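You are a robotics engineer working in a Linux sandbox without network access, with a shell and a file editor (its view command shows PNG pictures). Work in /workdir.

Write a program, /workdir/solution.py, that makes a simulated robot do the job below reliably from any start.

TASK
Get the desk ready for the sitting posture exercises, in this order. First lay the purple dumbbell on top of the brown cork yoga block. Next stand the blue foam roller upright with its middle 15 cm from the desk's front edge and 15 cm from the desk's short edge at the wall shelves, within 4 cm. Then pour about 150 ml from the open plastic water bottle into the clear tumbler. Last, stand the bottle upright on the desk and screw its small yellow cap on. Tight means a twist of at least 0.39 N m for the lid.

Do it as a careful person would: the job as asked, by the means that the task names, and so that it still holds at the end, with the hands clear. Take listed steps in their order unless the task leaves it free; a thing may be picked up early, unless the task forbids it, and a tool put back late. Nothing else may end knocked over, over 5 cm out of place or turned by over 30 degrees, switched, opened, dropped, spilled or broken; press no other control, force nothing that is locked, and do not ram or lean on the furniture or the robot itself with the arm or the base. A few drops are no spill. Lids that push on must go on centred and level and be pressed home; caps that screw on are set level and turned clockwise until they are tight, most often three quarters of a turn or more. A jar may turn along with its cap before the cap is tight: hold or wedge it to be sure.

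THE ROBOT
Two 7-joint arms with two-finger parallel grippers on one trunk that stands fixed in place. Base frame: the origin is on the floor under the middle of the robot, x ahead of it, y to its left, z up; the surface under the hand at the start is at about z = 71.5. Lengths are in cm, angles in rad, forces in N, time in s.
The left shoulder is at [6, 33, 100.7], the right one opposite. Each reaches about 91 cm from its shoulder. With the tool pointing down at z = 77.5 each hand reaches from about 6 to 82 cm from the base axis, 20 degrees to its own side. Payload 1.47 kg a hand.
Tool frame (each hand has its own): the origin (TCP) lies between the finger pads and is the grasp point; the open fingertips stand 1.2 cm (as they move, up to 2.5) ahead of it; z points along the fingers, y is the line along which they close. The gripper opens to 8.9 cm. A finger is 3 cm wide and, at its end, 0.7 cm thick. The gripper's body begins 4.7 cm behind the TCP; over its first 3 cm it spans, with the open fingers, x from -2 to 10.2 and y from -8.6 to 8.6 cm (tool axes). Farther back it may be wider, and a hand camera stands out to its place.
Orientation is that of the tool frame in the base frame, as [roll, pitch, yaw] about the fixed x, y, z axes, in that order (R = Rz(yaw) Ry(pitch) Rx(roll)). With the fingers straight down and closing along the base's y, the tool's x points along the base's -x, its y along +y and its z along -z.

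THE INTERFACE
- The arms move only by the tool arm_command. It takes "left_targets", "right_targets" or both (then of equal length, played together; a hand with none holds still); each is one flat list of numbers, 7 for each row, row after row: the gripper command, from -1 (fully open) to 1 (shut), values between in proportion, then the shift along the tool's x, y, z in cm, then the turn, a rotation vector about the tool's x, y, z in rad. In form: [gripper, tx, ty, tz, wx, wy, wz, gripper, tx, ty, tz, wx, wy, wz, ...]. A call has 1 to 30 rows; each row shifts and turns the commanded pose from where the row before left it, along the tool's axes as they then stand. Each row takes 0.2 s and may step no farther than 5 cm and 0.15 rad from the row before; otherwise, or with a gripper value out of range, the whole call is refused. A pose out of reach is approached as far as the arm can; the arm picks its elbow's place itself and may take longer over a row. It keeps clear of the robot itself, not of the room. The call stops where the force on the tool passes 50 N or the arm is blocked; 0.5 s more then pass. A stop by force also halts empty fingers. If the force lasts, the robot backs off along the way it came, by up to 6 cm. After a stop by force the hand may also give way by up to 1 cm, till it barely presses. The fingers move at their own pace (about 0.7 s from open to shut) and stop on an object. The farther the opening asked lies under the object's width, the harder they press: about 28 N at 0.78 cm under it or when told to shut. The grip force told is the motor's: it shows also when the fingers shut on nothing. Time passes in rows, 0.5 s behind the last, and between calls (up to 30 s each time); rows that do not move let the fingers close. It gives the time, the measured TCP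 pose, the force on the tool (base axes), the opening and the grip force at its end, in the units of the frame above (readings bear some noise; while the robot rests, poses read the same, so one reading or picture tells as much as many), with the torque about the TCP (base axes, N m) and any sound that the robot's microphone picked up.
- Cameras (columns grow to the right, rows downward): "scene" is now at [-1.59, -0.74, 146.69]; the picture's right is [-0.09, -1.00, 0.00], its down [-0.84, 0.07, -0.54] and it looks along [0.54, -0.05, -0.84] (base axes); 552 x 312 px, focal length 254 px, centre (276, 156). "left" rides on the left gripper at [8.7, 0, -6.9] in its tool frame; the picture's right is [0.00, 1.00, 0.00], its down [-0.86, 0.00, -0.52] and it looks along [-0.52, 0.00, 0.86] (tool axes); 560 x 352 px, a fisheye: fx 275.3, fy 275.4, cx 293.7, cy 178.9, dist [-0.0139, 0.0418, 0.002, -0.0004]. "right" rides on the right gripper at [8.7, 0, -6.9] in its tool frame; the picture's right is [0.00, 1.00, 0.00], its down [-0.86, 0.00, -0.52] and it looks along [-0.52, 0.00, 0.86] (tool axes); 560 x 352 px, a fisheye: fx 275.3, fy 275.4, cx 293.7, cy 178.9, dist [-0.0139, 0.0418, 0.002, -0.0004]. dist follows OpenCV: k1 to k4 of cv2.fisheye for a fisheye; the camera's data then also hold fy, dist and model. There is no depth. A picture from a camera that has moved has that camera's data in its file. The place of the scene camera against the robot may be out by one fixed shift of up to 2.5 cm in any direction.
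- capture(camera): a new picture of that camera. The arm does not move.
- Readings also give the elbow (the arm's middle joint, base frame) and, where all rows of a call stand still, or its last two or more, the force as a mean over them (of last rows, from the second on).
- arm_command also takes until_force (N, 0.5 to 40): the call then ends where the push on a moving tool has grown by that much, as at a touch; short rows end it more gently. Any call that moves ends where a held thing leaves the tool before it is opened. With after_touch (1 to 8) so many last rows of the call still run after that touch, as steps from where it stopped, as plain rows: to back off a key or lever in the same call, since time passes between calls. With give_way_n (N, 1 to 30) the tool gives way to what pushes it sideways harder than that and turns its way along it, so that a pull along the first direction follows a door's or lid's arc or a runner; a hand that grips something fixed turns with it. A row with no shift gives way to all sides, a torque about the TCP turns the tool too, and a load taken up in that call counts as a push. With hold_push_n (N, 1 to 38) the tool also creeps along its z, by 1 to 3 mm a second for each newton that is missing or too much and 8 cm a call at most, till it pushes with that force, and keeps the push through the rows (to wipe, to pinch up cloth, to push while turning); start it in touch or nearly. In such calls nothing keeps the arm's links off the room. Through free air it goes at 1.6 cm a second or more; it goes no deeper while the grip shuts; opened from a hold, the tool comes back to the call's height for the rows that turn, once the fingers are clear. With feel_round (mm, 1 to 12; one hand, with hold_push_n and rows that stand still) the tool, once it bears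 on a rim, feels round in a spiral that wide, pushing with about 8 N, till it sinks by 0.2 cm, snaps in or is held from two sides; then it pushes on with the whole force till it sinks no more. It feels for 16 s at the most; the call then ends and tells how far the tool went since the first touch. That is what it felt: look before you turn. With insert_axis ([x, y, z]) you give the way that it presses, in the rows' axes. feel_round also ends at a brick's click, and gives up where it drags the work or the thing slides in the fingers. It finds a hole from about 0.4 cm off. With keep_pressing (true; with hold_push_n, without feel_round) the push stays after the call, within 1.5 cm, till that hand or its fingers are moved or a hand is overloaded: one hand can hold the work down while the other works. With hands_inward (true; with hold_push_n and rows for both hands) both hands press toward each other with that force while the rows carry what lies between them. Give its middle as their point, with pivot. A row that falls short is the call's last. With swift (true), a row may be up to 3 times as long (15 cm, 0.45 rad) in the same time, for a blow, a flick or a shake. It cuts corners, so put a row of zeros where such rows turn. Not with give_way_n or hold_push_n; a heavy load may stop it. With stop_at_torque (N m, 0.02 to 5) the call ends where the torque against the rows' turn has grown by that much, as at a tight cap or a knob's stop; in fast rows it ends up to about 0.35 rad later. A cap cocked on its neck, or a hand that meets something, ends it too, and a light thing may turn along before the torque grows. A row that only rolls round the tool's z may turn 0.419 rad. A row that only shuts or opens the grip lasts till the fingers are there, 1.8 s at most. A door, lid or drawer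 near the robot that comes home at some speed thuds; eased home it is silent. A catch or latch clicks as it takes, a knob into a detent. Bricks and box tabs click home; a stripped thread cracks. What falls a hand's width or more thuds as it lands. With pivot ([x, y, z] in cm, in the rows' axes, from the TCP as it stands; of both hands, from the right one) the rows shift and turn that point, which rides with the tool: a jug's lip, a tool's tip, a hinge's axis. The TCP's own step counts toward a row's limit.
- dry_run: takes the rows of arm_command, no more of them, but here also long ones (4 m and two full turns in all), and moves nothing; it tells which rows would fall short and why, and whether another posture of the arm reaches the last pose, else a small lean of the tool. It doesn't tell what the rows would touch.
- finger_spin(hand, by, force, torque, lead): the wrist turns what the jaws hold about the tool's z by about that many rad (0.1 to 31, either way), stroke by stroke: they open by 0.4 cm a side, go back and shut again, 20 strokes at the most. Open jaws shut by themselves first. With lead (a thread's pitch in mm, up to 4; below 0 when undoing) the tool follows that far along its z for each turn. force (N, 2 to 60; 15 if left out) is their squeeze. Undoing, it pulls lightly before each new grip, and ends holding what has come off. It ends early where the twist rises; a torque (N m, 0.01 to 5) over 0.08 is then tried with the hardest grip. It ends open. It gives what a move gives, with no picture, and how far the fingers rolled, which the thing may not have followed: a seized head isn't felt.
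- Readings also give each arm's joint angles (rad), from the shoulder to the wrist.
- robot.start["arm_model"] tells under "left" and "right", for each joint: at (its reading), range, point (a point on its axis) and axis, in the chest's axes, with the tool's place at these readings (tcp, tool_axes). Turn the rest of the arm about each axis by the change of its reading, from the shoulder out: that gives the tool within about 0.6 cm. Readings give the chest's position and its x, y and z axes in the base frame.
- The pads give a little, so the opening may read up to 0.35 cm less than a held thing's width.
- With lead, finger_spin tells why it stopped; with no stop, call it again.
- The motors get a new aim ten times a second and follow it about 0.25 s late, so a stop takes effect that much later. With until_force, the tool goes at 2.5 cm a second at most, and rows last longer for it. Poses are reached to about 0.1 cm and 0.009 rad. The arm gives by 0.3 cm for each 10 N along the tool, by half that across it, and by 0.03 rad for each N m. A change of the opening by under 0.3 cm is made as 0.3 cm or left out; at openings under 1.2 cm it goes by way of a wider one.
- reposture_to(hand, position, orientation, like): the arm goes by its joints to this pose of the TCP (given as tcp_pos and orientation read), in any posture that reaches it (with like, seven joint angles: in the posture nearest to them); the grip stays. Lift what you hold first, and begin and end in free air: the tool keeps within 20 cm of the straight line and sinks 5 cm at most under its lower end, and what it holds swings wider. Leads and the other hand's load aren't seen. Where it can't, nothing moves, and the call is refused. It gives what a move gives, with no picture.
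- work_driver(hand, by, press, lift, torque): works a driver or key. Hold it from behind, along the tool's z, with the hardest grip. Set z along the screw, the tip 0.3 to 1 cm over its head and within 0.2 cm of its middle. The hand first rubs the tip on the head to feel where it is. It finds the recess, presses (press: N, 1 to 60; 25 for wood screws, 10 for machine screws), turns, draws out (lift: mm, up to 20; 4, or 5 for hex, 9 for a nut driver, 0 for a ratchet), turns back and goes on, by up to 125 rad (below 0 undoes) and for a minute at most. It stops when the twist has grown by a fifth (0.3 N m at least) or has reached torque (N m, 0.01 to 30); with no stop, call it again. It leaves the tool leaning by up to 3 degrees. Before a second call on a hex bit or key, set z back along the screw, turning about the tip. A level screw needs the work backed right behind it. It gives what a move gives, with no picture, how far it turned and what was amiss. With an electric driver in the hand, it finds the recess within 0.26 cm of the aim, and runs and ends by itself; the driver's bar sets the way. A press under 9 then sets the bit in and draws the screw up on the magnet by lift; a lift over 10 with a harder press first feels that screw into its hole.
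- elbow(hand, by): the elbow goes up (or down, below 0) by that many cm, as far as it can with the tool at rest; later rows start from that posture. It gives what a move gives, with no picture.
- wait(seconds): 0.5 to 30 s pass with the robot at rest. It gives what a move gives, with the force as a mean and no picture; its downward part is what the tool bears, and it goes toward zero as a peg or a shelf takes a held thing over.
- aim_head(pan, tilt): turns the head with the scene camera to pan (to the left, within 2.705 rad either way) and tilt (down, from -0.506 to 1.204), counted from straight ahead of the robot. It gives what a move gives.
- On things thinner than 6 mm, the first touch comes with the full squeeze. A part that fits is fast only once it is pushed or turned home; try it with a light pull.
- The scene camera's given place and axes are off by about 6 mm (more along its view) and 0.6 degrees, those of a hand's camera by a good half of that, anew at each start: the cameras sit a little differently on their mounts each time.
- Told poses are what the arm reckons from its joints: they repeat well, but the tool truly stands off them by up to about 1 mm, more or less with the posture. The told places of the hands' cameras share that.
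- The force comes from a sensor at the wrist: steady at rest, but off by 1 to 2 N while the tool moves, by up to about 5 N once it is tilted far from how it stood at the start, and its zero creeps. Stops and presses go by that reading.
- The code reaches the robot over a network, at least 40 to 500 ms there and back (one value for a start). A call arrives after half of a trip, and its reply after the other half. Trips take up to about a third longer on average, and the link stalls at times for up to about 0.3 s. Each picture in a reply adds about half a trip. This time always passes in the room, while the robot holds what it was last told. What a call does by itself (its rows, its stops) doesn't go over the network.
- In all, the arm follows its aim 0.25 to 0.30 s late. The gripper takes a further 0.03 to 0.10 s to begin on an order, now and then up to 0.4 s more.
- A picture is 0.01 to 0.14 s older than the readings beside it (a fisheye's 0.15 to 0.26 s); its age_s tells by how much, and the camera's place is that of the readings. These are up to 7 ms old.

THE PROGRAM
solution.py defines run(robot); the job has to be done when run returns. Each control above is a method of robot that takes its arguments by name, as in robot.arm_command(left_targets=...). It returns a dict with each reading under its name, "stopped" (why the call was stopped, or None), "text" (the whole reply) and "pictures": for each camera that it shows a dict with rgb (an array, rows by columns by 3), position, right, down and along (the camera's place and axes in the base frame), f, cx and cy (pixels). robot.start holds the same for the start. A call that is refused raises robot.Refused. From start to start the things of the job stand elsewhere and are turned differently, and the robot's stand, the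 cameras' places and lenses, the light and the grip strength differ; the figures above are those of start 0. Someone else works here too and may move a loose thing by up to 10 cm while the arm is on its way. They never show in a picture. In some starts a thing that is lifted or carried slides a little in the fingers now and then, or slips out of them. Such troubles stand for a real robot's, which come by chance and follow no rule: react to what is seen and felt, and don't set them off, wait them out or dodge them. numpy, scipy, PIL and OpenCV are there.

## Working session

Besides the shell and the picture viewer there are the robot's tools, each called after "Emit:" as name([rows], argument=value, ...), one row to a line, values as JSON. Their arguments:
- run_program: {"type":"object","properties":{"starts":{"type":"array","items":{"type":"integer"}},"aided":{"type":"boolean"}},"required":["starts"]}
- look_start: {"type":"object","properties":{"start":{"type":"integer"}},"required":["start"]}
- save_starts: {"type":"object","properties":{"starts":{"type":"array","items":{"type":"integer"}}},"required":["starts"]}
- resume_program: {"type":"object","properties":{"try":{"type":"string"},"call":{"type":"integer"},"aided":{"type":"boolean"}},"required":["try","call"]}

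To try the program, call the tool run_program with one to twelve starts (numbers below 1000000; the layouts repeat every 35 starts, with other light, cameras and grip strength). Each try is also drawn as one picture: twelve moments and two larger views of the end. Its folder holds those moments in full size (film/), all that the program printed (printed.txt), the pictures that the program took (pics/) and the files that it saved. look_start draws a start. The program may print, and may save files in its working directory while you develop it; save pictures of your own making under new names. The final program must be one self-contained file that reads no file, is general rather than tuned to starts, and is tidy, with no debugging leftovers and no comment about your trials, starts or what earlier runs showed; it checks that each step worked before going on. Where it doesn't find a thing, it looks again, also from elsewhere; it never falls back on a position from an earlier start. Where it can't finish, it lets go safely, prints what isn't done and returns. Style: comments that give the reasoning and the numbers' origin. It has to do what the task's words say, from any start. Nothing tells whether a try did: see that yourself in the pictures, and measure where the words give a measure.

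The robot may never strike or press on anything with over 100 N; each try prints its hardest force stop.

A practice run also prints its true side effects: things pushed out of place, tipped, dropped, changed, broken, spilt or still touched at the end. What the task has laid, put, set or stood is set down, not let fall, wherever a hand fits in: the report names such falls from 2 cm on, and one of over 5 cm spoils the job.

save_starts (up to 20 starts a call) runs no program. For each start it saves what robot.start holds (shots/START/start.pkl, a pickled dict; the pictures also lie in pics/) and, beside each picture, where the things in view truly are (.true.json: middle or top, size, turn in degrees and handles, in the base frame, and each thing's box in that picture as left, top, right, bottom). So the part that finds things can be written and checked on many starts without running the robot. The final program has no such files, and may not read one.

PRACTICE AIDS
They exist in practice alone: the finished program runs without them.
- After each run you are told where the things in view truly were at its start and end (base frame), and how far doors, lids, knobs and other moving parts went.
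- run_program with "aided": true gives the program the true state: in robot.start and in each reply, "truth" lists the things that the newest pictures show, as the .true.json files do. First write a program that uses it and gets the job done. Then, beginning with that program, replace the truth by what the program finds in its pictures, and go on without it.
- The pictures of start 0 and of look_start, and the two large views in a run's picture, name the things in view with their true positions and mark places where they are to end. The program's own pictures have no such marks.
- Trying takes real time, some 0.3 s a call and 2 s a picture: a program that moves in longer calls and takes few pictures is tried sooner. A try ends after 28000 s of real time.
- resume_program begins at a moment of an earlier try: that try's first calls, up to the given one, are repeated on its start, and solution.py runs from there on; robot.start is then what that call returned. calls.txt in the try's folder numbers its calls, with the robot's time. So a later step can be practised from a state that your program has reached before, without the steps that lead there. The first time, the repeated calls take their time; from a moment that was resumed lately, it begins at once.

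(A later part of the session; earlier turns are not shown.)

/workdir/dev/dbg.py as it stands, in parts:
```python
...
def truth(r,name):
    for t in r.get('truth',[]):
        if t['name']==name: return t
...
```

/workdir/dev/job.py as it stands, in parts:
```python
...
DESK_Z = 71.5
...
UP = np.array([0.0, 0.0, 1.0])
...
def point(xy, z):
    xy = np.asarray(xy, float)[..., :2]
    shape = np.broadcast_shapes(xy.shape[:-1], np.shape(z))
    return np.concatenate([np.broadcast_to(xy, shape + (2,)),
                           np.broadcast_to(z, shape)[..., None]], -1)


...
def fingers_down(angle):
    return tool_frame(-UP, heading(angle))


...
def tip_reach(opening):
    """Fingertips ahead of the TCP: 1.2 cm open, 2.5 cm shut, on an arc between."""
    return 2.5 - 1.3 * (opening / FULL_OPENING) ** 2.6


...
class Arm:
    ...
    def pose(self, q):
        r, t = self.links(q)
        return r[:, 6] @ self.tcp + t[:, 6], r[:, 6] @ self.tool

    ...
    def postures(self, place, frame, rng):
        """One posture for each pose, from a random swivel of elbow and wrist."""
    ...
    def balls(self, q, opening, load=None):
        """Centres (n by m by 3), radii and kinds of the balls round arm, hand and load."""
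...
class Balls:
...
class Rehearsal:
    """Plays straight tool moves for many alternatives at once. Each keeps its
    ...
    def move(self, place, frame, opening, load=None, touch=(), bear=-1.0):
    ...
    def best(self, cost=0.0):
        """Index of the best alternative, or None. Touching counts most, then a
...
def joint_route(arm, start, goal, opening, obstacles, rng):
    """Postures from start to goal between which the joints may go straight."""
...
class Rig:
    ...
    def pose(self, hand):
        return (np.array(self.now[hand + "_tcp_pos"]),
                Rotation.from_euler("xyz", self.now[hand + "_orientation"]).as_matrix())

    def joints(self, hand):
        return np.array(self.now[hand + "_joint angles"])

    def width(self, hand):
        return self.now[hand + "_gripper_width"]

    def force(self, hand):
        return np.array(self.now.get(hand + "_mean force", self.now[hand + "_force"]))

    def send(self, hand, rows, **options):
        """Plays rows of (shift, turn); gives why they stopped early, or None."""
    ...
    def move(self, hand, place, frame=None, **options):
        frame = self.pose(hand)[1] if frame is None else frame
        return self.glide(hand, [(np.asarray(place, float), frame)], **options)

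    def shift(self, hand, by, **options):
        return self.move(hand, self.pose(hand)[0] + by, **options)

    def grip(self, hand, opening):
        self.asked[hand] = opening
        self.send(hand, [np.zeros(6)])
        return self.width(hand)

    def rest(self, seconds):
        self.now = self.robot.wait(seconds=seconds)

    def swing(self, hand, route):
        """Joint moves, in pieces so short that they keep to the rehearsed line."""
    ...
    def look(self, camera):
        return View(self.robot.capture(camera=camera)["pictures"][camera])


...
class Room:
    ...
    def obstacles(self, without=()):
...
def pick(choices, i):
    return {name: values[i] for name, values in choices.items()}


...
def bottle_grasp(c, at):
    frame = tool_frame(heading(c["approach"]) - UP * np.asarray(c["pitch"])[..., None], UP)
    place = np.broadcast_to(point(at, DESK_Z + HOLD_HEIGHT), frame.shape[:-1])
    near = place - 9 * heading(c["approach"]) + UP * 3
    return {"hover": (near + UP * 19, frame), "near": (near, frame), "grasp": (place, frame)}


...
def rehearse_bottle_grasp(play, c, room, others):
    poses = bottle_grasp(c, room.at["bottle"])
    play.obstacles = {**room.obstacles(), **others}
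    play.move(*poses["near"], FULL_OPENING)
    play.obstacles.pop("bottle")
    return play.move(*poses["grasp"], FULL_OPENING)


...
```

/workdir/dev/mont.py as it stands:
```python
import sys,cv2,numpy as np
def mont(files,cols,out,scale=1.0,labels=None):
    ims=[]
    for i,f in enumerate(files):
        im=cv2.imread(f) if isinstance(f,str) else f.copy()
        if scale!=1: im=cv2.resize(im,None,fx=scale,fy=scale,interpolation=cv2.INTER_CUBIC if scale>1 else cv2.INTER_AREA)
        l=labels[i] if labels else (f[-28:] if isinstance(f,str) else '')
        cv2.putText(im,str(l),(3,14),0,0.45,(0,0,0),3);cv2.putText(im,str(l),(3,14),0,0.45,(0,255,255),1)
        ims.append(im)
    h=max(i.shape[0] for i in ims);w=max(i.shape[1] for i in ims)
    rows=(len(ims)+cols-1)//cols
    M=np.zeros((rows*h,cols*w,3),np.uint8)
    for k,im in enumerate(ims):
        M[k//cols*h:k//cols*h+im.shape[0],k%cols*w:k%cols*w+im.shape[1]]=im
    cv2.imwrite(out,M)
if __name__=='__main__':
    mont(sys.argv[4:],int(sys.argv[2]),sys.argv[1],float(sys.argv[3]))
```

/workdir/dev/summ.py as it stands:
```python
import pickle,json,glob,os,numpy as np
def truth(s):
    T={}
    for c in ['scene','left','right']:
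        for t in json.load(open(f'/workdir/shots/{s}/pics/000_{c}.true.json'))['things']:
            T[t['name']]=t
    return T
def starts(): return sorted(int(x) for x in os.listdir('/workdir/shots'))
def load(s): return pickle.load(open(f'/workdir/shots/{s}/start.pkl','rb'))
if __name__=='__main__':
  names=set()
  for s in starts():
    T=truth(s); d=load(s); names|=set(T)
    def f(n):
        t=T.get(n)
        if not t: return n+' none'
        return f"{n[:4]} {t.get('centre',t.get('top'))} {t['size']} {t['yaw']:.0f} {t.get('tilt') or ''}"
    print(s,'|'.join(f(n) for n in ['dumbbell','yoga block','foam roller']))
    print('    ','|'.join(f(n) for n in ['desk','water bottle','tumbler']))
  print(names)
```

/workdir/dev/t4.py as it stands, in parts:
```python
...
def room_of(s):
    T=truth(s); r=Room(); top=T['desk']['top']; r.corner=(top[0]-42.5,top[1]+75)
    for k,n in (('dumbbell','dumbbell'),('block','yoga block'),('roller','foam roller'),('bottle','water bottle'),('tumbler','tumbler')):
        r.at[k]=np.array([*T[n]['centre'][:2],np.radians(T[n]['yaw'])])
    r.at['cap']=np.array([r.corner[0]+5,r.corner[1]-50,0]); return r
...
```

View /workdir/tmp/a.png

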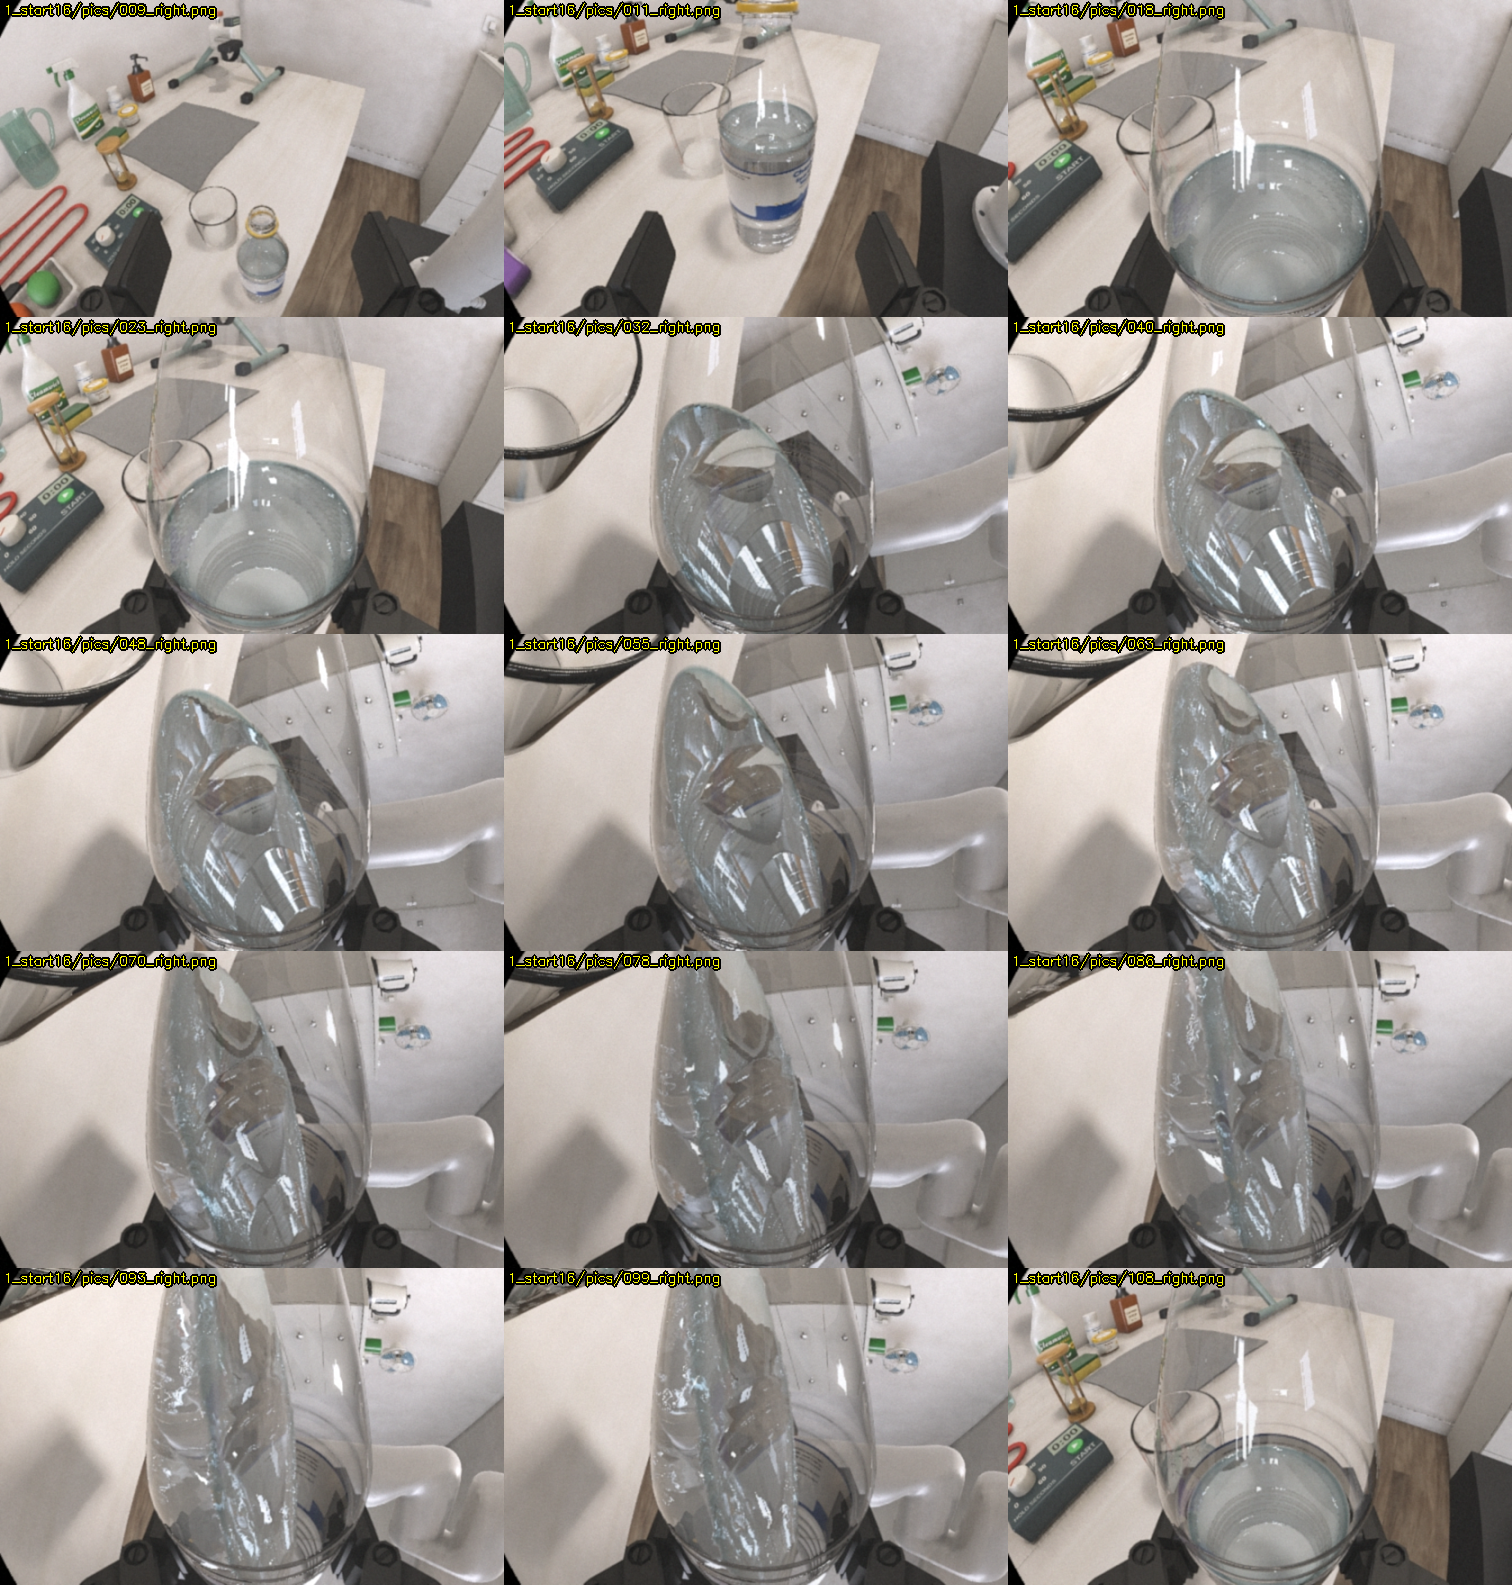

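View /workdir/runs/011_start16/film.png

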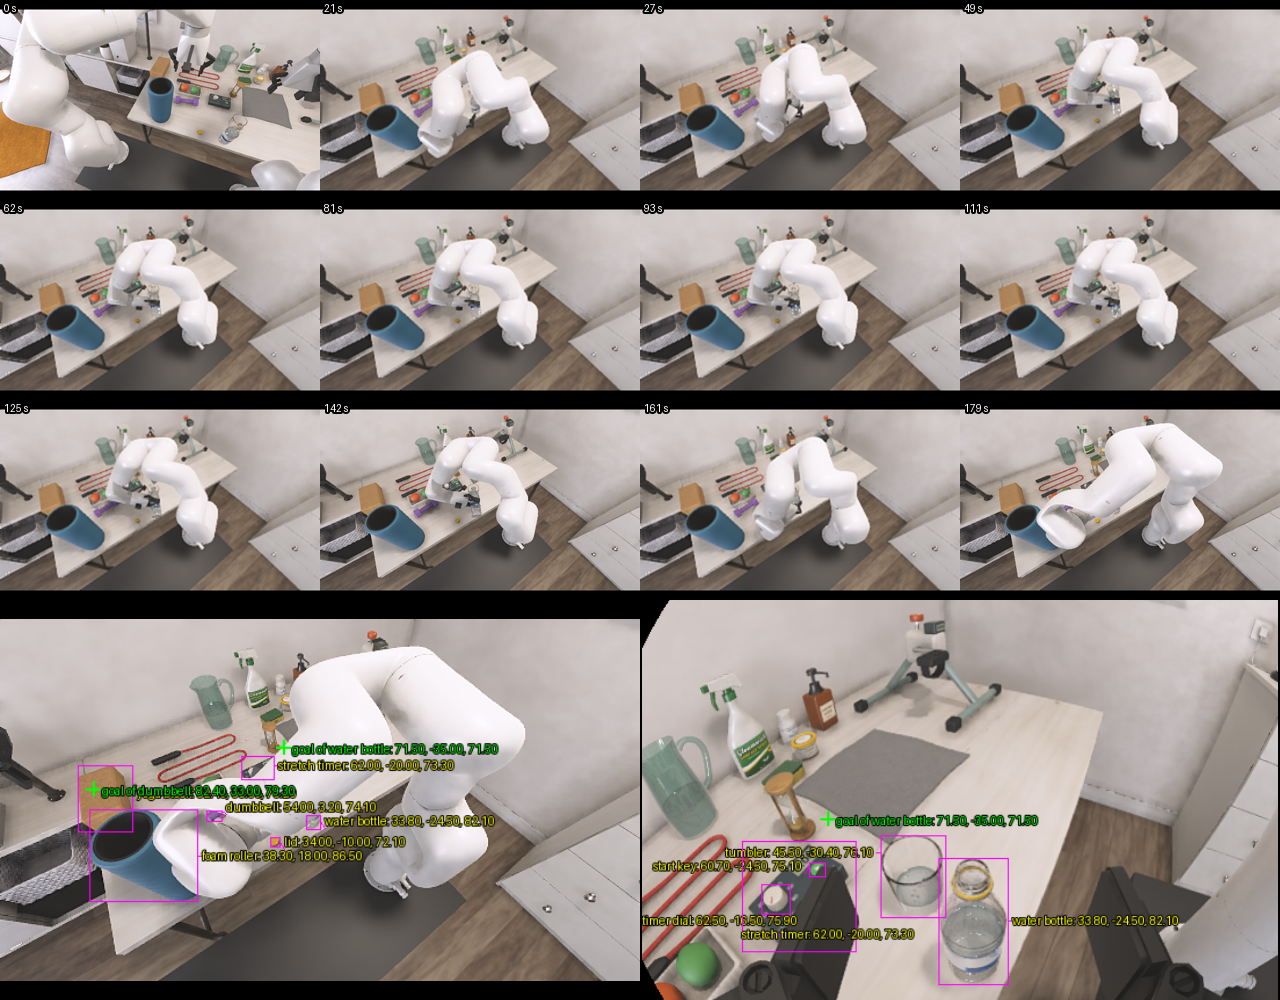

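```bash
cd /workdir && sed -n 70,95p runs/011_start16/printed.txt | cut -c1-200; python3 dev/mont.py tmp/a.png 2 1.5 runs/011_start16/pics/{011,115,117}_right.png runs/011_start16/pics/098_scene.png
```

```text
right_force: [0.4, -0.4, -2.9]
right_mean force: [0.43, -0.42, -2.85]
right_wrist_torque: [0.04, -0.04, -0.09]
right_gripper_width: 6.04
right_grasp_force: 27.7
right_joint angles: [0.572, 0.627, 0.028, 1.913, -0.332, 1.834, 1.461]
right_elbow: [23.88, -21.2, 121.29]
chest position: [-0.0, 0.01, 100.7]
chest axes: [[1.0, 0.0, 0.0], [0.0, 1.0, 0.0], [0.0, 0.0, 1.0]]
head pan, tilt: [-0.588, 0.979]
45 150.3 [ 0.12 -0.6  -2.97] [ 4. -6. -7.] 6.04 27.3 []
beside 158.0 [ 0.11 -0.67 -2.7 ] [ 9.  0. -5.] 6.04 27.1 []
lifted 163.8 [-0.79 -0.91 -3.14] [ 3. -2. 15.] 6.04 27.1 []
stopped in row 4 (right hand): the force on the tool changed by as much as was asked; the commanded pose now lies on the row's line, as far along as the tool got
open 172.2 [-0.86 -0.5  -0.04] [ 0. -2. 15.] 8.87 0.1 []
clock: 177.3
left_tcp_pos: [40.01, 25.02, 120.06]
left_orientation: [3.14, 0.0, -3.141]
left_force: [0.3, 0.1, -0.2]
left_wrist_torque: [-0.02, 0.03, 0.0]
left_gripper_width: 8.87
left_grasp_force: 0.0
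left_joint angles: [0.527, -0.342, -0.215, 1.695, -0.075, 1.782, -2.833]
left_elbow: [2.19, 36.49, 129.99]
right_tcp_pos: [29.75, -16.37, 102.49]
right_orientation: [3.135, -1.373, -1.11]
```

View /workdir/tmp/a.png

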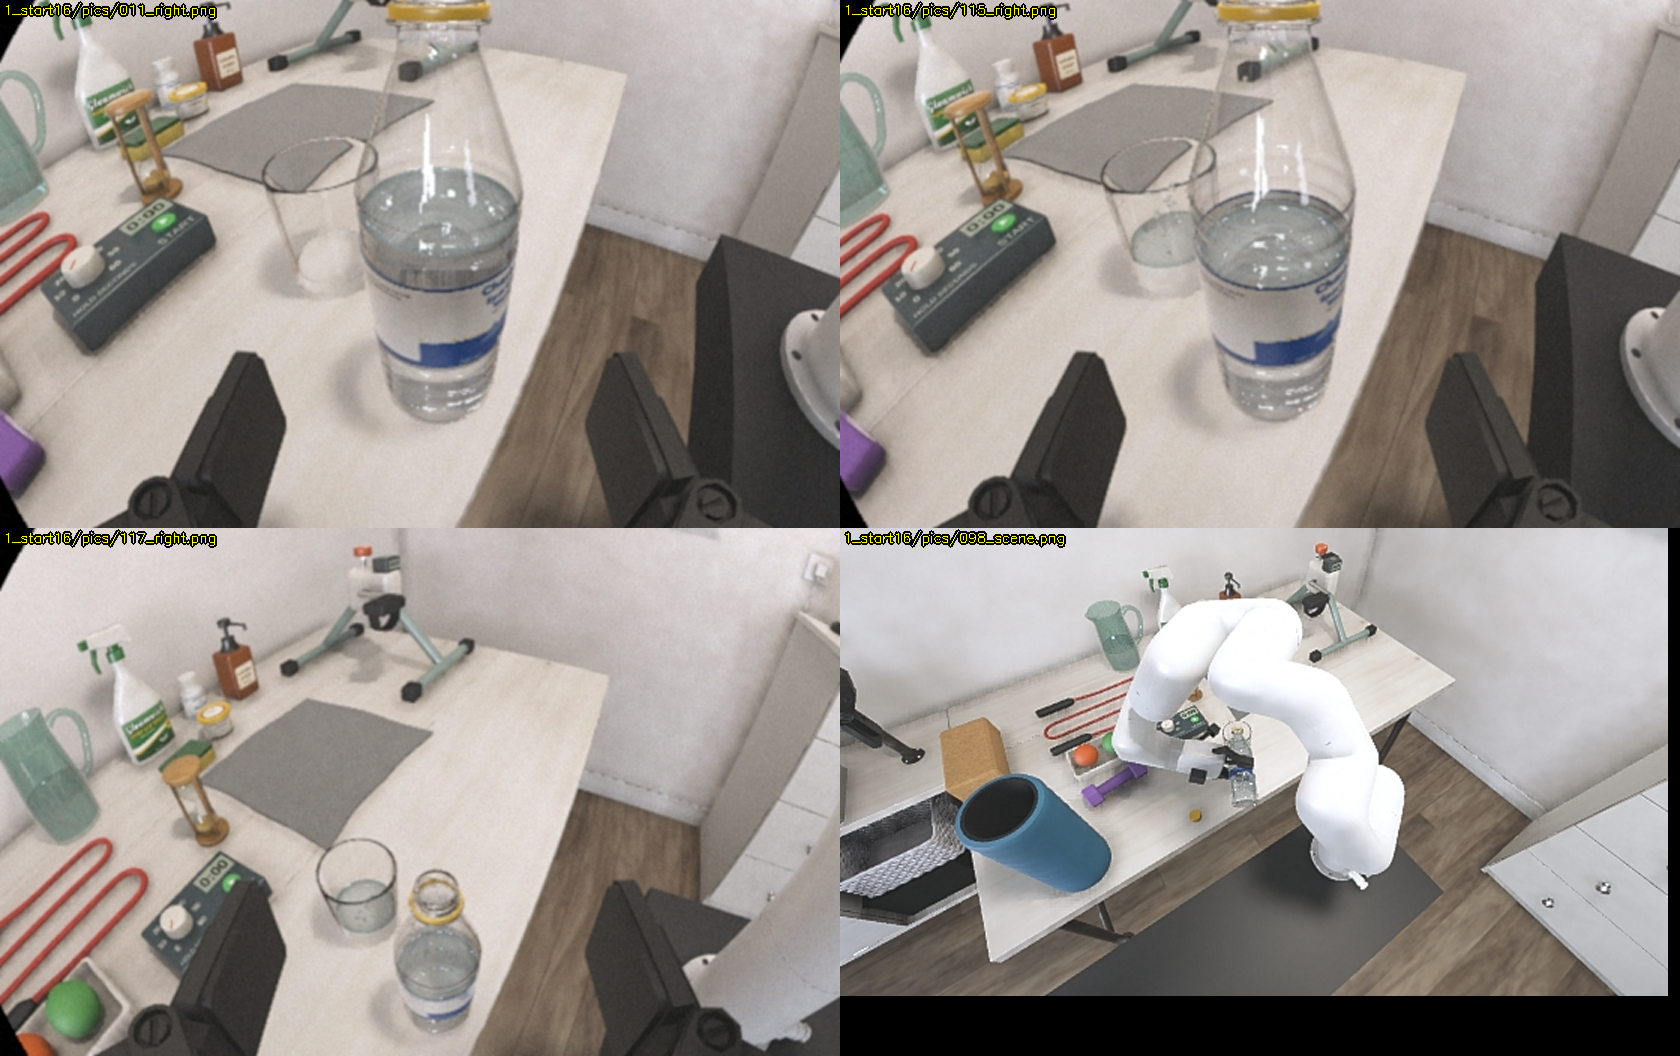

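```bash
cd /workdir && cat > solution.py <<'E'
import sys,pickle; sys.path.insert(0,'/workdir/dev')
from job import *; from dbg import *; from t4 import room_of
def run(robot):
    g=Rig(robot); rng=np.random.default_rng(0); room=room_of(2)
    h='left'; o='right'; B=room.at['bottle']; C=room.at['cap']; print(B,C)
    g.shift('left',UP*8)
    def oth(hh,qs=None):
        cen,rad,_=g.arms[hh].balls(np.array([g.joints(hh)]) if qs is None else qs,8.9); return {'other':Balls(cen.reshape(-1,3),np.tile(rad,len(cen)))}
    g.move('left',[35,35,120])
    n=3000; yaw=rng.uniform(-np.pi,np.pi,n); arm=g.arms[o]; F=fingers_down(yaw); zc=DESK_Z+0.2+tip_reach(3.0)
    q,ok=arm.postures(np.tile(point(C,105),(n,1)),F,rng)
    p=Rehearsal(arm,q,{**room.obstacles(),**oth(h)},ok).move(point(C,zc),F,5,touch=('desk','cap')).move(point(C,zc+28),F,3.2,touch=('desk','cap')).move(point(B,zc+28),F,3.2)
    p.move(point(B,zc+20.5),F,3.2,touch=('bottle',)); qq=p.q.copy()
    i=p.best(2*np.abs(qq[:,6])+3*(np.abs(q[:,1])<0.3)); print(p.alive.sum(),yaw[i],q[i],qq[i],p.gap[i]); F=F[i]
    print(g.swing(o,joint_route(arm,g.joints(o),q[i],8.9,{**room.obstacles(),**oth(h)},rng)))
    g.grip(o,5); g.move(o,point(C,zc+8),F); g.look(o)
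    g.move(o,point(C,zc),F,step=1.5); g.look(o); print('cap width',g.grip(o,0),g.pose(o)[0],g.force(o)); g.look(o)
    g.move(o,point(C,zc+28),F); g.move(o,point(B,zc+29),F); g.look(o)
    arm=g.arms[h]; n=4000
    c={'approach':rng.uniform(-np.pi,1,n),'pitch':rng.uniform(0,0.2,n)}
    G=bottle_grasp(c,B); others=oth(o,np.array([g.joints(o),qq[i]]))
    q,ok=arm.postures(G['near'][0]+UP*10,G['near'][1],rng)
    p=rehearse_bottle_grasp(Rehearsal(arm,q,{},ok),c,room,others); i=p.best(); print(p.alive.sum(),pick(c,i),q[i],p.gap[i])
    print(g.swing(h,joint_route(arm,g.joints(h),q[i],8.9,{**room.obstacles(),**oth(o)},rng)))
    G=bottle_grasp(pick(c,i),B); g.move(h,*G['near']); g.look(h); g.move(h,*G['grasp'],step=2); print(g.grip(h,0)); g.look(h)
    r=robot.capture(camera=o); B=truth(r,'water bottle')['centre']; print(B)
    g.move(o,point(B,zc+23),F); g.look(o); g.look(h)
    print(g.move(o,point(B,zc+21.6),F)); g.look(o)
    print(g.move(o,point(B,zc+19),F,until_force=4,step=0.2)); print(g.now['text']); g.look(o)
    g.now=robot.finger_spin(hand=o,by=12.0,force=15,torque=0.5,lead=2.7); print(g.now['text']); r=robot.capture(camera=o); print(truth(r,'lid'),truth(r,'water bottle'))
E
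```

```text
(no output)
```

Emit:
run_program(starts=[2], aided=true)

```text
start 2: the program ran to its end; ended at 70 s after 34 calls; force stops 0; side effects: water bottle is still touched; picture: runs/012_start2/film.png
truly, at the start (base frame, cm): dumbbell middle [39.5, 8.1, 74.1], turned -3.0 degrees; yoga block middle [82.9, 38.1, 75.2], turned -8.0 degrees; foam roller middle [41.6, 27.3, 86.5], turned 46.0 degrees; desk top [71.5, -25.0, 71.5], turned -90.0 degrees; water bottle middle [35.3, -14.6, 82.1], turned 100.0 degrees; tumbler middle [41.4, -32.3, 76.1], turned 17.0 degrees; hourglass middle [73.5, -20.5, 77.7], turned -90.0 degrees; start key middle [60.7, -14.5, 75.1], slid to -0.0 (shut 0.0, open 0.2); face cloth middle [71.1, -42.1, 71.8], its own corners [[55.6, -26.3, 71.8], [55.3, -56.5, 71.8], [85.7, -57.3, 71.8], [85.9, -27.1, 71.8]], 100% lying open; lid middle [34.0, 0.0, 72.1], turned -90.0 degrees; stretch timer middle [62.0, -10.0, 73.3], turned -90.0 degrees; timer dial middle [62.5, -6.5, 75.9], turned to 0.0 degrees (shut 0.0, open 270.0); left pedal middle [72.0, -68.8, 89.6], turned to -0.0 degrees (shut 0.0, open 360.0)
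truly, at the end (base frame, cm): dumbbell middle [39.5, 8.1, 74.1], turned -3.0 degrees; foam roller middle [41.6, 27.3, 86.5], turned 46.0 degrees; desk top [71.5, -25.0, 71.5], turned -90.0 degrees; water bottle middle [35.3, -14.5, 82.1], turned 98.0 degrees; tumbler middle [41.4, -32.3, 76.1], turned 17.0 degrees; lid middle [35.3, -14.5, 92.5], turned 6.0 degrees; start key middle [60.7, -14.5, 75.1], slid to -0.0 (shut 0.0, open 0.2); stretch timer middle [62.0, -10.0, 73.3], turned -90.0 degrees; timer dial middle [62.5, -6.5, 75.9], turned to 0.0 degrees (shut 0.0, open 270.0); hourglass middle [73.5, -20.5, 77.7], turned -90.0 degrees; ball tray middle [66.0, 13.0, 73.0], turned -90.0 degrees
truly, parts that move: start key slides from 0 (shut) to 2 (open) mm: -0 at the start, -0 to -0 on the way, -0 at the end; timer dial turns from 0 (shut) to 270 (open) degrees: 0 at the start, 0 to 0 on the way, 0 at the end; left pedal turns from 0 (shut) to 360 (open) degrees: -0 at the start, -0 to -0 on the way, -0 at the end
np.float64(-2.395804731979924), 'pitch': np.float64(0.18922076857760228)} [ 0.62  0.72 -0.28  1.57  1.28  1.87 -2.39] 1.956855297088623
None
6.03
[35.3, -14.6, 82.1]
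None
stopped in row 9 (right hand): the force on the tool changed by as much as was asked; the commanded pose now lies on the row's line, as far along as the tool got
clock: 43.4
left_tcp_pos: [35.27, -14.63, 80.51]
left_orientation: [-3.133, -1.384, -2.398]
left_force: [0.4, -1.1, -0.8]
left_wrist_torque: [-0.09, 0.08, -0.05]
left_gripper_width: 6.03
left_grasp_force: 27.4
left_joint angles: [0.707, 0.899, -0.155, 1.639, 1.363, 1.632, -2.573]
left_elbow: [26.42, 16.61, 114.89]
right_tcp_pos: [35.29, -14.54, 94.45]
right_orientation: [3.141, 0.002, 1.173]
right_force: [-0.2, 0.0, 0.5]
right_wrist_torque: [-0.04, -0.05, 0.0]
right_gripper_width: 3.07
right_grasp_force: 28.2
right_joint angles: [-1.356, 0.846, 2.124, 2.442, -0.717, 1.316, 0.01]
right_elbow: [14.6, -51.68, 122.2]
right joints allow a turn about the tool's z of: [3.491, -3.491]
chest position: [-0.01, 0.01, 100.7]
chest axes: [[1.0, 0.0, 0.0], [0.0, 1.0, 0.0], [0.0, 0.0, 1.0]]
head pan, tilt: [-0.086, 1.005]
stopped in row 9 (right hand): the force on the tool changed by as much as was asked; the commanded pose now lies on the row's line, as far along as the tool got
clock: 69.6
left_tcp_pos: [35.28, -14.63, 80.51]
left_orientation: [-3.138, -1.386, -2.393]
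left_force: [-0.6, -0.6, -0.5]
left_mean force: [-1.15, -0.55, -0.39]
left_wrist_torque: [-0.02, 0.06, 0.03]
left_gripper_width: 6.03
left_grasp_force: 27.4
left_joint angles: [0.705, 0.901, -0.154, 1.639, 1.363, 1.632, -2.573]
left_elbow: [26.42, 16.61, 114.89]
right_tcp_pos: [35.14, -14.46, 94.23]
right_orientation: [3.136, -0.007, 0.696]
right_force: [-0.1, 0.1, -0.1]
right_mean force: [0.19, 0.08, -0.05]
right_wrist_torque: [-0.02, -0.02, 0.0]
right_gripper_width: 4.64
right_grasp_force: 0.0
right_joint angles: [-1.307, 0.911, 2.105, 2.449, -0.778, 1.351, 0.541]
right_elbow: [15.99, -52.59, 120.81]
chest position: [-0.01, 0.01, 100.7]
chest axes: [[1.0, 0.0, 0.0], [0.0, 1.0, 0.0], [0.0, 0.0, 1.0]]
head pan, tilt: [-0.086, 1.005]
fingers rolled: 4.503
strokes: 4
stopped: the twist at the wrist rose to the torque asked for
{'name': 'lid', 'centre': [35.3, -14.5, 92.5], 'size': [3.2, 3.2, 1.3], 'yaw': 6.0, 'tilt': 0, 'foot_top_z': [91.9, 93.2]} {'name': 'water bottle', 'centre': [35.3, -14.5, 82.1], 'size': [6.4, 6.4, 21.3], 'yaw': 98.0, 'tilt': 0, 'foot_top_z': [71.5, 92.8]}
```

```bash
cd /workdir && head -8 runs/012_start2/printed.txt | cut -c1-250; python3 dev/mont.py tmp/a.png 3 0.95 $(ls runs/012_start2/pics/*.png | tail -n +4 | head -12)
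```

```text
[ 35.3  -14.6    1.75] [34.  0.  0.]
1560 1.1730477580659633 [-0.93  0.45  2.03  1.96 -0.41  1.41  0.04] [-1.41  0.79  2.16  2.45 -0.67  1.28 -0.04] 1.6221137046813965
None
cap width 3.13 [33.99  0.06 74.18] [0.05 0.2  0.02]
162 {'approach': np.float64(-2.395804731979924), 'pitch': np.float64(0.18922076857760228)} [ 0.62  0.72 -0.28  1.57  1.28  1.87 -2.39] 1.956855297088623
None
6.03
[35.3, -14.6, 82.1]
```

View /workdir/tmp/a.png

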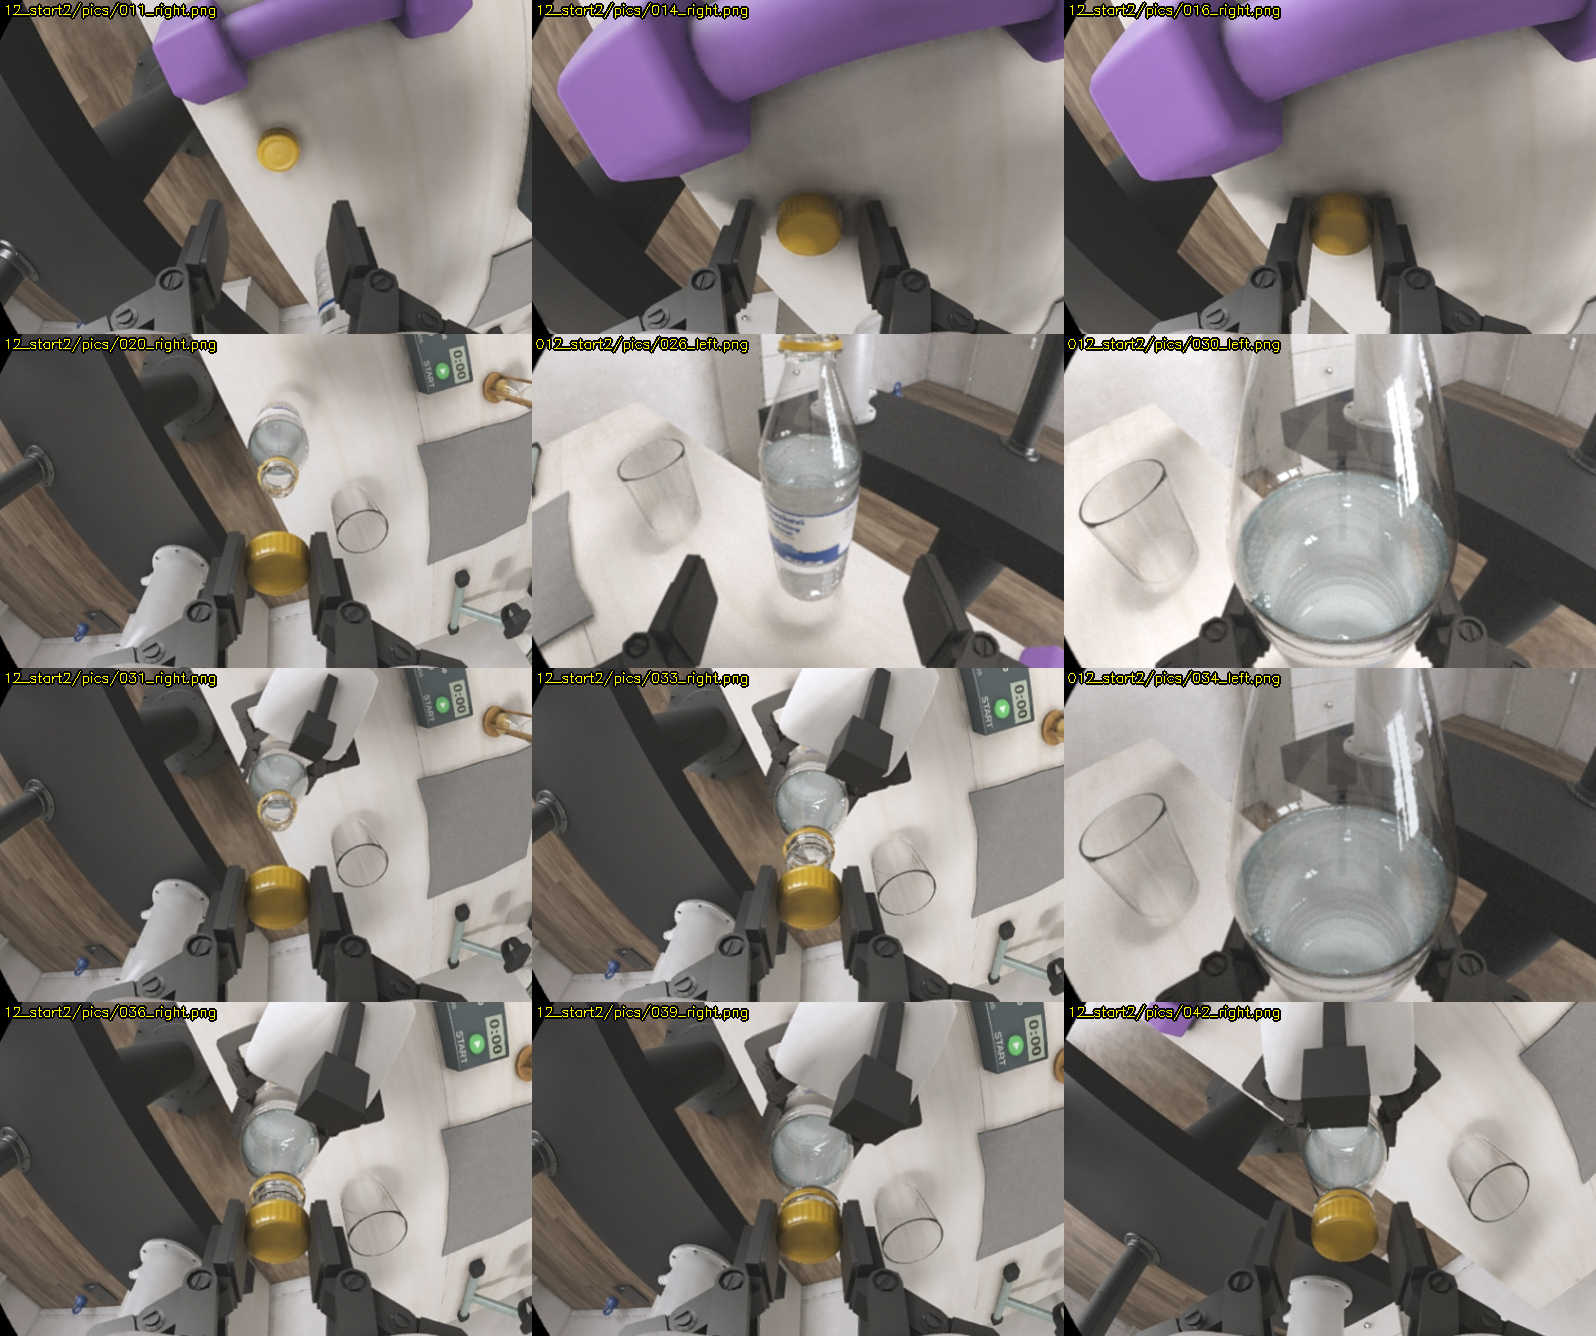

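```bash
cd /workdir && cut -c1-110 runs/012_start2/calls.txt | tail -22; cat > solution.py <<'E'
import sys,pickle; sys.path.insert(0,'/workdir/dev')
from job import *; from dbg import *; from t4 import room_of
def run(robot):
    robot.start.update(robot.wait(seconds=0.5))
    g=Rig(robot); o='right'; g.asked={'left':0,'right':0}
    P,F=g.pose(o); print(P); B=np.array([35.29,-14.56]); zc=74.16
    for d in [(0,0),(0.1,0),(0.2,0),(0.3,0),(0.4,0),(0.6,0),(-0.2,0),(-0.3,0),(-0.4,0),(0,0.2),(0,0.35),(0,-0.35)]:
        xy=B+(F@np.array([d[0],d[1],0]))[:2]
        g.move(o,point(xy,zc+22),F); g.rest(0.5); f0=g.force(o)
        s=g.move(o,point(xy,zc+19.6),F,until_force=4,step=0.15,ease=False); p=g.pose(o)[0]; g.rest(0.5)
        print(d,bool(s),p[2]-zc,F.T@(p-point(xy,p[2])),F.T@(g.force(o)-f0),g.width(o))
        g.move(o,point(xy,zc+22),F)
    for d in [(0.4,0),(0,-0.35)]:
        xy=B+(F@np.array([d[0],d[1],0]))[:2]
        g.move(o,point(xy,zc+22),F)
        s=g.move(o,point(xy,zc+19.6),F,until_force=3,step=0.15,ease=False); print(g.pose(o)[0][2]-zc)
        g.send(o,[np.zeros(6)]*3,hold_push_n=8,feel_round=5); print(g.now['text']); p=g.pose(o)[0]; print(p[2]-zc,F.T@(p-point(B,p[2]))); g.look(o)
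        g.shift(o,UP*2)
E
```

```text
13 21.2 s capture
14 23.8 s arm_command
15 25.8 s arm_command
16 26.0 s capture
17 28.4 s reposture_to
18 29.9 s reposture_to
19 31.3 s reposture_to
20 32.9 s arm_command
21 33.1 s capture
22 35.1 s arm_command
23 37.0 s arm_command
24 37.2 s capture
25 37.5 s capture
26 38.9 s arm_command
27 39.1 s capture
28 39.5 s capture
29 40.5 s arm_command
30 40.7 s capture
31 43.4 s arm_command
32 43.6 s capture
33 69.6 s finger_spin
34 69.8 s capture
```

Emit:
resume_program(try="012_start2", call=26, aided=true)

```text
start 2: the program ran to its end; ended at 154 s after 71 calls; force stops 0; side effects: water bottle is still touched; water bottle/cap is still touched; picture: runs/013_start2/film.png
truly, at the start (base frame, cm): dumbbell middle [39.5, 8.1, 74.1], turned -3.0 degrees; yoga block middle [82.9, 38.1, 75.2], turned -8.0 degrees; foam roller middle [41.6, 27.3, 86.5], turned 46.0 degrees; desk top [71.5, -25.0, 71.5], turned -90.0 degrees; water bottle middle [35.3, -14.6, 82.1], turned 100.0 degrees; tumbler middle [41.4, -32.3, 76.1], turned 17.0 degrees; hourglass middle [73.5, -20.5, 77.7], turned -90.0 degrees; start key middle [60.7, -14.5, 75.1], slid to -0.0 (shut 0.0, open 0.2); face cloth middle [71.1, -42.1, 71.8], its own corners [[55.6, -26.3, 71.8], [55.3, -56.5, 71.8], [85.7, -57.3, 71.8], [85.9, -27.1, 71.8]], 100% lying open; lid middle [34.0, 0.0, 72.1], turned -90.0 degrees; stretch timer middle [62.0, -10.0, 73.3], turned -90.0 degrees; timer dial middle [62.5, -6.5, 75.9], turned to 0.0 degrees (shut 0.0, open 270.0); left pedal middle [72.0, -68.8, 89.6], turned to -0.0 degrees (shut 0.0, open 360.0)
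truly, at the end (base frame, cm): dumbbell middle [39.5, 8.1, 74.1], turned -3.0 degrees; yoga block middle [82.9, 38.1, 75.2], turned -8.0 degrees; foam roller middle [41.6, 27.3, 86.5], turned 46.0 degrees; desk top [71.5, -25.0, 71.5], turned -90.0 degrees; water bottle middle [35.3, -14.5, 82.2], turned 99.0 degrees; tumbler middle [41.4, -32.3, 76.1], turned 17.0 degrees; lid middle [35.3, -14.5, 94.8], turned -88.0 degrees; start key middle [60.7, -14.5, 75.1], slid to -0.0 (shut 0.0, open 0.2); stretch timer middle [62.0, -10.0, 73.3], turned -90.0 degrees; timer dial middle [62.5, -6.5, 75.9], turned to 0.0 degrees (shut 0.0, open 270.0); hourglass middle [73.5, -20.5, 77.7], turned -90.0 degrees; massage ball middle [66.0, 9.0, 75.2], turned -90.0 degrees; ball tray middle [66.0, 13.0, 73.0], turned -90.0 degrees; massage ball middle [66.0, 17.0, 75.2], turned -90.0 degrees
truly, parts that move: start key slides from 0 (shut) to 2 (open) mm: -0 at the start, -0 to -0 on the way, -0 at the end; timer dial turns from 0 (shut) to 270 (open) degrees: 0 at the start, 0 to 0 on the way, 0 at the end; left pedal turns from 0 (shut) to 360 (open) degrees: -0 at the start, -0 to -0 on the way, -0 at the end
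) True 20.960000000000008 [ 0.04  0.05 -0.  ] [ 0.02  0.01 -0.36] 3.13
(0, 0.35) True 21.14 [-0.04  0.09 -0.  ] [-0.14  0.07 -0.37] 3.13
(0, -0.35) True 20.99000000000001 [-0.01  0.09 -0.  ] [-0.03 -0.15 -0.14] 3.13
20.960000000000008
clock: 140.3
left_tcp_pos: [35.28, -14.53, 80.47]
left_orientation: [-3.126, -1.391, -2.403]
left_force: [-0.8, -0.6, -5.2]
left_mean force: [-0.45, -0.63, -3.92]
left_wrist_torque: [-0.11, 0.08, -0.02]
left_gripper_width: 6.03
left_grasp_force: 27.4
left_joint angles: [0.702, 0.901, -0.152, 1.641, 1.363, 1.635, -2.578]
left_elbow: [26.5, 16.69, 114.79]
right_tcp_pos: [35.2, -14.43, 94.5]
right_orientation: [3.142, 0.0, 1.176]
right_force: [0.5, 0.2, 0.3]
right_mean force: [0.02, -0.35, 7.42]
right_wrist_torque: [0.04, -0.07, 0.01]
right_gripper_width: 3.13
right_grasp_force: 28.2
right_joint angles: [-1.332, 0.873, 2.115, 2.44, -0.738, 1.333, 0.028]
right_elbow: [15.3, -52.1, 121.61]
right joints allow a turn about the tool's z of: [3.491, -3.491]
the right tool went since the first touch: [-0.3, -0.27, -0.64]
chest position: [0.0, 0.02, 100.7]
chest axes: [[1.0, 0.0, -0.0001], [0.0, 1.0, -0.0001], [0.0001, 0.0001, 1.0]]
head pan, tilt: [-0.086, 1.005]
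stopped in row 3 (right hand): it sank and bears again, or is held from two sides; the commanded pose is now the measured one
20.340000000000003 [ 0.08 -0.13  0.  ]
20.960000000000008
clock: 152.6
left_tcp_pos: [35.28, -14.49, 80.49]
left_orientation: [-3.14, -1.393, -2.391]
left_force: [0.1, -0.5, -6.2]
left_mean force: [0.66, -0.38, -5.7]
left_wrist_torque: [-0.17, 0.2, -0.05]
left_gripper_width: 6.03
left_grasp_force: 27.2
left_joint angles: [0.7, 0.902, -0.15, 1.639, 1.363, 1.637, -2.576]
left_elbow: [26.6, 16.71, 114.82]
right_tcp_pos: [35.33, -14.46, 94.49]
right_orientation: [-3.133, 0.005, 1.176]
right_force: [-0.6, 0.1, 0.6]
right_mean force: [-0.82, -0.64, 7.33]
right_wrist_torque: [0.01, -0.05, 0.02]
right_gripper_width: 3.13
right_grasp_force: 28.3
right_joint angles: [-1.321, 0.873, 2.105, 2.428, -0.735, 1.342, 0.026]
right_elbow: [15.5, -51.98, 121.59]
right joints allow a turn about the tool's z of: [3.491, -3.491]
the right tool went since the first touch: [0.25, -0.1, -0.63]
chest position: [0.0, 0.01, 100.7]
chest axes: [[1.0, 0.0, -0.0001], [0.0, 1.0, 0.0], [0.0001, 0.0, 1.0]]
head pan, tilt: [-0.086, 1.005]
stopped in row 3 (right hand): it sank and bears again, or is held from two sides; the commanded pose is now the measured one
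20.33 [ 0.11 -0.    0.  ]
```

```bash
cd /workdir && head -14 runs/013_start2/printed.txt | cut -c1-250
```

```text
[ 35.34 -14.57  97.14]
(0, 0) True 20.290000000000006 [ 0.02 -0.02  0.  ] [-0.29 -0.19 -0.06] 3.07
(0.1, 0) True 20.310000000000002 [ 0.03  0.03 -0.  ] [-0.04 -0.   -0.38] 3.07
(0.2, 0) True 20.320000000000007 [-0.07  0.03 -0.  ] [-0.74 -0.01 -0.64] 3.13
(0.3, 0) True 20.97 [ 0.03 -0.01  0.  ] [ 0.08 -0.15 -0.18] 3.13
(0.4, 0) True 20.950000000000003 [ 0.1   0.02 -0.  ] [-0.11 -0.1  -0.46] 3.13
(0.6, 0) True 20.950000000000003 [ 0.05  0.05 -0.  ] [-0.02  0.11 -0.11] 3.13
(-0.2, 0) True 20.97 [ 0.08  0.06 -0.  ] [ 0.09 -0.19 -0.39] 3.13
(-0.3, 0) True 20.950000000000003 [ 0.01  0.07 -0.  ] [-0.17 -0.14 -0.5 ] 3.13
(-0.4, 0) True 20.950000000000003 [ 0.06  0.07 -0.  ] [ 0.06 -0.01 -0.52] 3.13
(0, 0.2) True 20.960000000000008 [ 0.04  0.05 -0.  ] [ 0.02  0.01 -0.36] 3.13
(0, 0.35) True 21.14 [-0.04  0.09 -0.  ] [-0.14  0.07 -0.37] 3.13
(0, -0.35) True 20.99000000000001 [-0.01  0.09 -0.  ] [-0.03 -0.15 -0.14] 3.13
20.960000000000008
```

```bash
cd /workdir && python3 - <<'E'
import sys; sys.path.insert(0,'dev')
from summ import *
import numpy as np
L=np.array([load(s)['left_tcp_pos']+load(s)['left_orientation'] for s in starts()]);R=np.array([load(s)['right_tcp_pos']+load(s)['right_orientation'] for s in starts()])
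print(L.min(0),L.max(0));print(R.min(0),R.max(0)); print((L-R)[:,1].min())
seen={}
for s in starts():
    T=truth(s); top=T['desk']['top']; c=np.array((top[0]-42.5,top[1]+75))
    for n,t in T.items():
        if 'centre' in t and n not in ('dumbbell','yoga block','foam roller','water bottle','tumbler'):
            seen.setdefault(n,[]).append((*(np.array(t['centre'][:2])-c),t['centre'][2]-71.5,*t.get('size',(0,0,0)),t.get('yaw',0)))
for n,v in seen.items(): print(n,len(v),np.round(np.min(v,0),1),np.round(np.max(v,0),1))
E
```

```text
[ 3.5160e+01  6.2500e+00  1.0603e+02 -3.1420e+00 -3.0000e-03 -3.1420e+00] [4.9160e+01 2.7820e+01 1.1651e+02 3.1420e+00 2.0000e-03 3.1420e+00]
[ 3.2310e+01 -3.3070e+01  1.0606e+02 -3.1420e+00 -2.0000e-03 -3.1420e+00] [ 5.4990e+01 -9.3100e+00  1.1686e+02  3.1420e+00  4.0000e-03  3.1420e+00]
26.65
start key 29 [ 31.7 -64.5   3.6   0.    0.    0.    0. ] [ 31.7 -64.5   3.6   0.    0.    0.    0. ]
timer dial 30 [ 33.4 -56.6   4.4   0.    0.    0.    0. ] [ 33.5 -56.5   4.4   0.    0.    0.    0. ]
stretch timer 27 [ 33.  -60.    1.8  15.    9.    3.6 -90. ] [ 33.  -60.    1.8  15.    9.    3.6 -90. ]
hourglass 21 [ 44.5 -70.5   6.2   5.6   5.6  12.5 -90. ] [ 44.5 -70.5   6.2   5.6   5.6  12.5 -90. ]
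massage ball 21 [ 37.  -41.    3.7   6.3   6.3   6.3 -90. ] [ 37.  -33.    3.7   6.3   6.3   6.3 -90. ]
ball tray 10 [ 37.  -37.    1.5  18.   11.    3.  -90. ] [ 37.  -37.    1.5  18.   11.    3.  -90. ]
lid 28 [  5.  -50.    0.6   3.2   3.2   1.3 -90. ] [  5.  -50.    0.6   3.2   3.2   1.3 -90. ]
resistance tube grip 3 [ 45.8 -30.4   1.3  11.8   2.6   2.6 -90. ] [ 45.8 -30.4   1.3  11.8   2.6   2.6 -90. ]
face cloth 8 [ 42.1 -92.1   0.3   0.    0.    0.    0. ] [ 42.1 -92.1   0.3   0.    0.    0.    0. ]
left pedal 2 [  43.  -118.8   18.1    0.     0.     0.     0. ] [  43.  -118.8   18.1    0.     0.     0.     0. ]
spray bottle trigger 1 [ 76.  -75.3  22.5   0.    0.    0.    0. ] [ 76.  -75.3  22.5   0.    0.    0.    0. ]
sponge 1 [ 62.  -79.    1.6   0.    0.    0.    0. ] [ 62.  -79.    1.6   0.    0.    0.    0. ]
```

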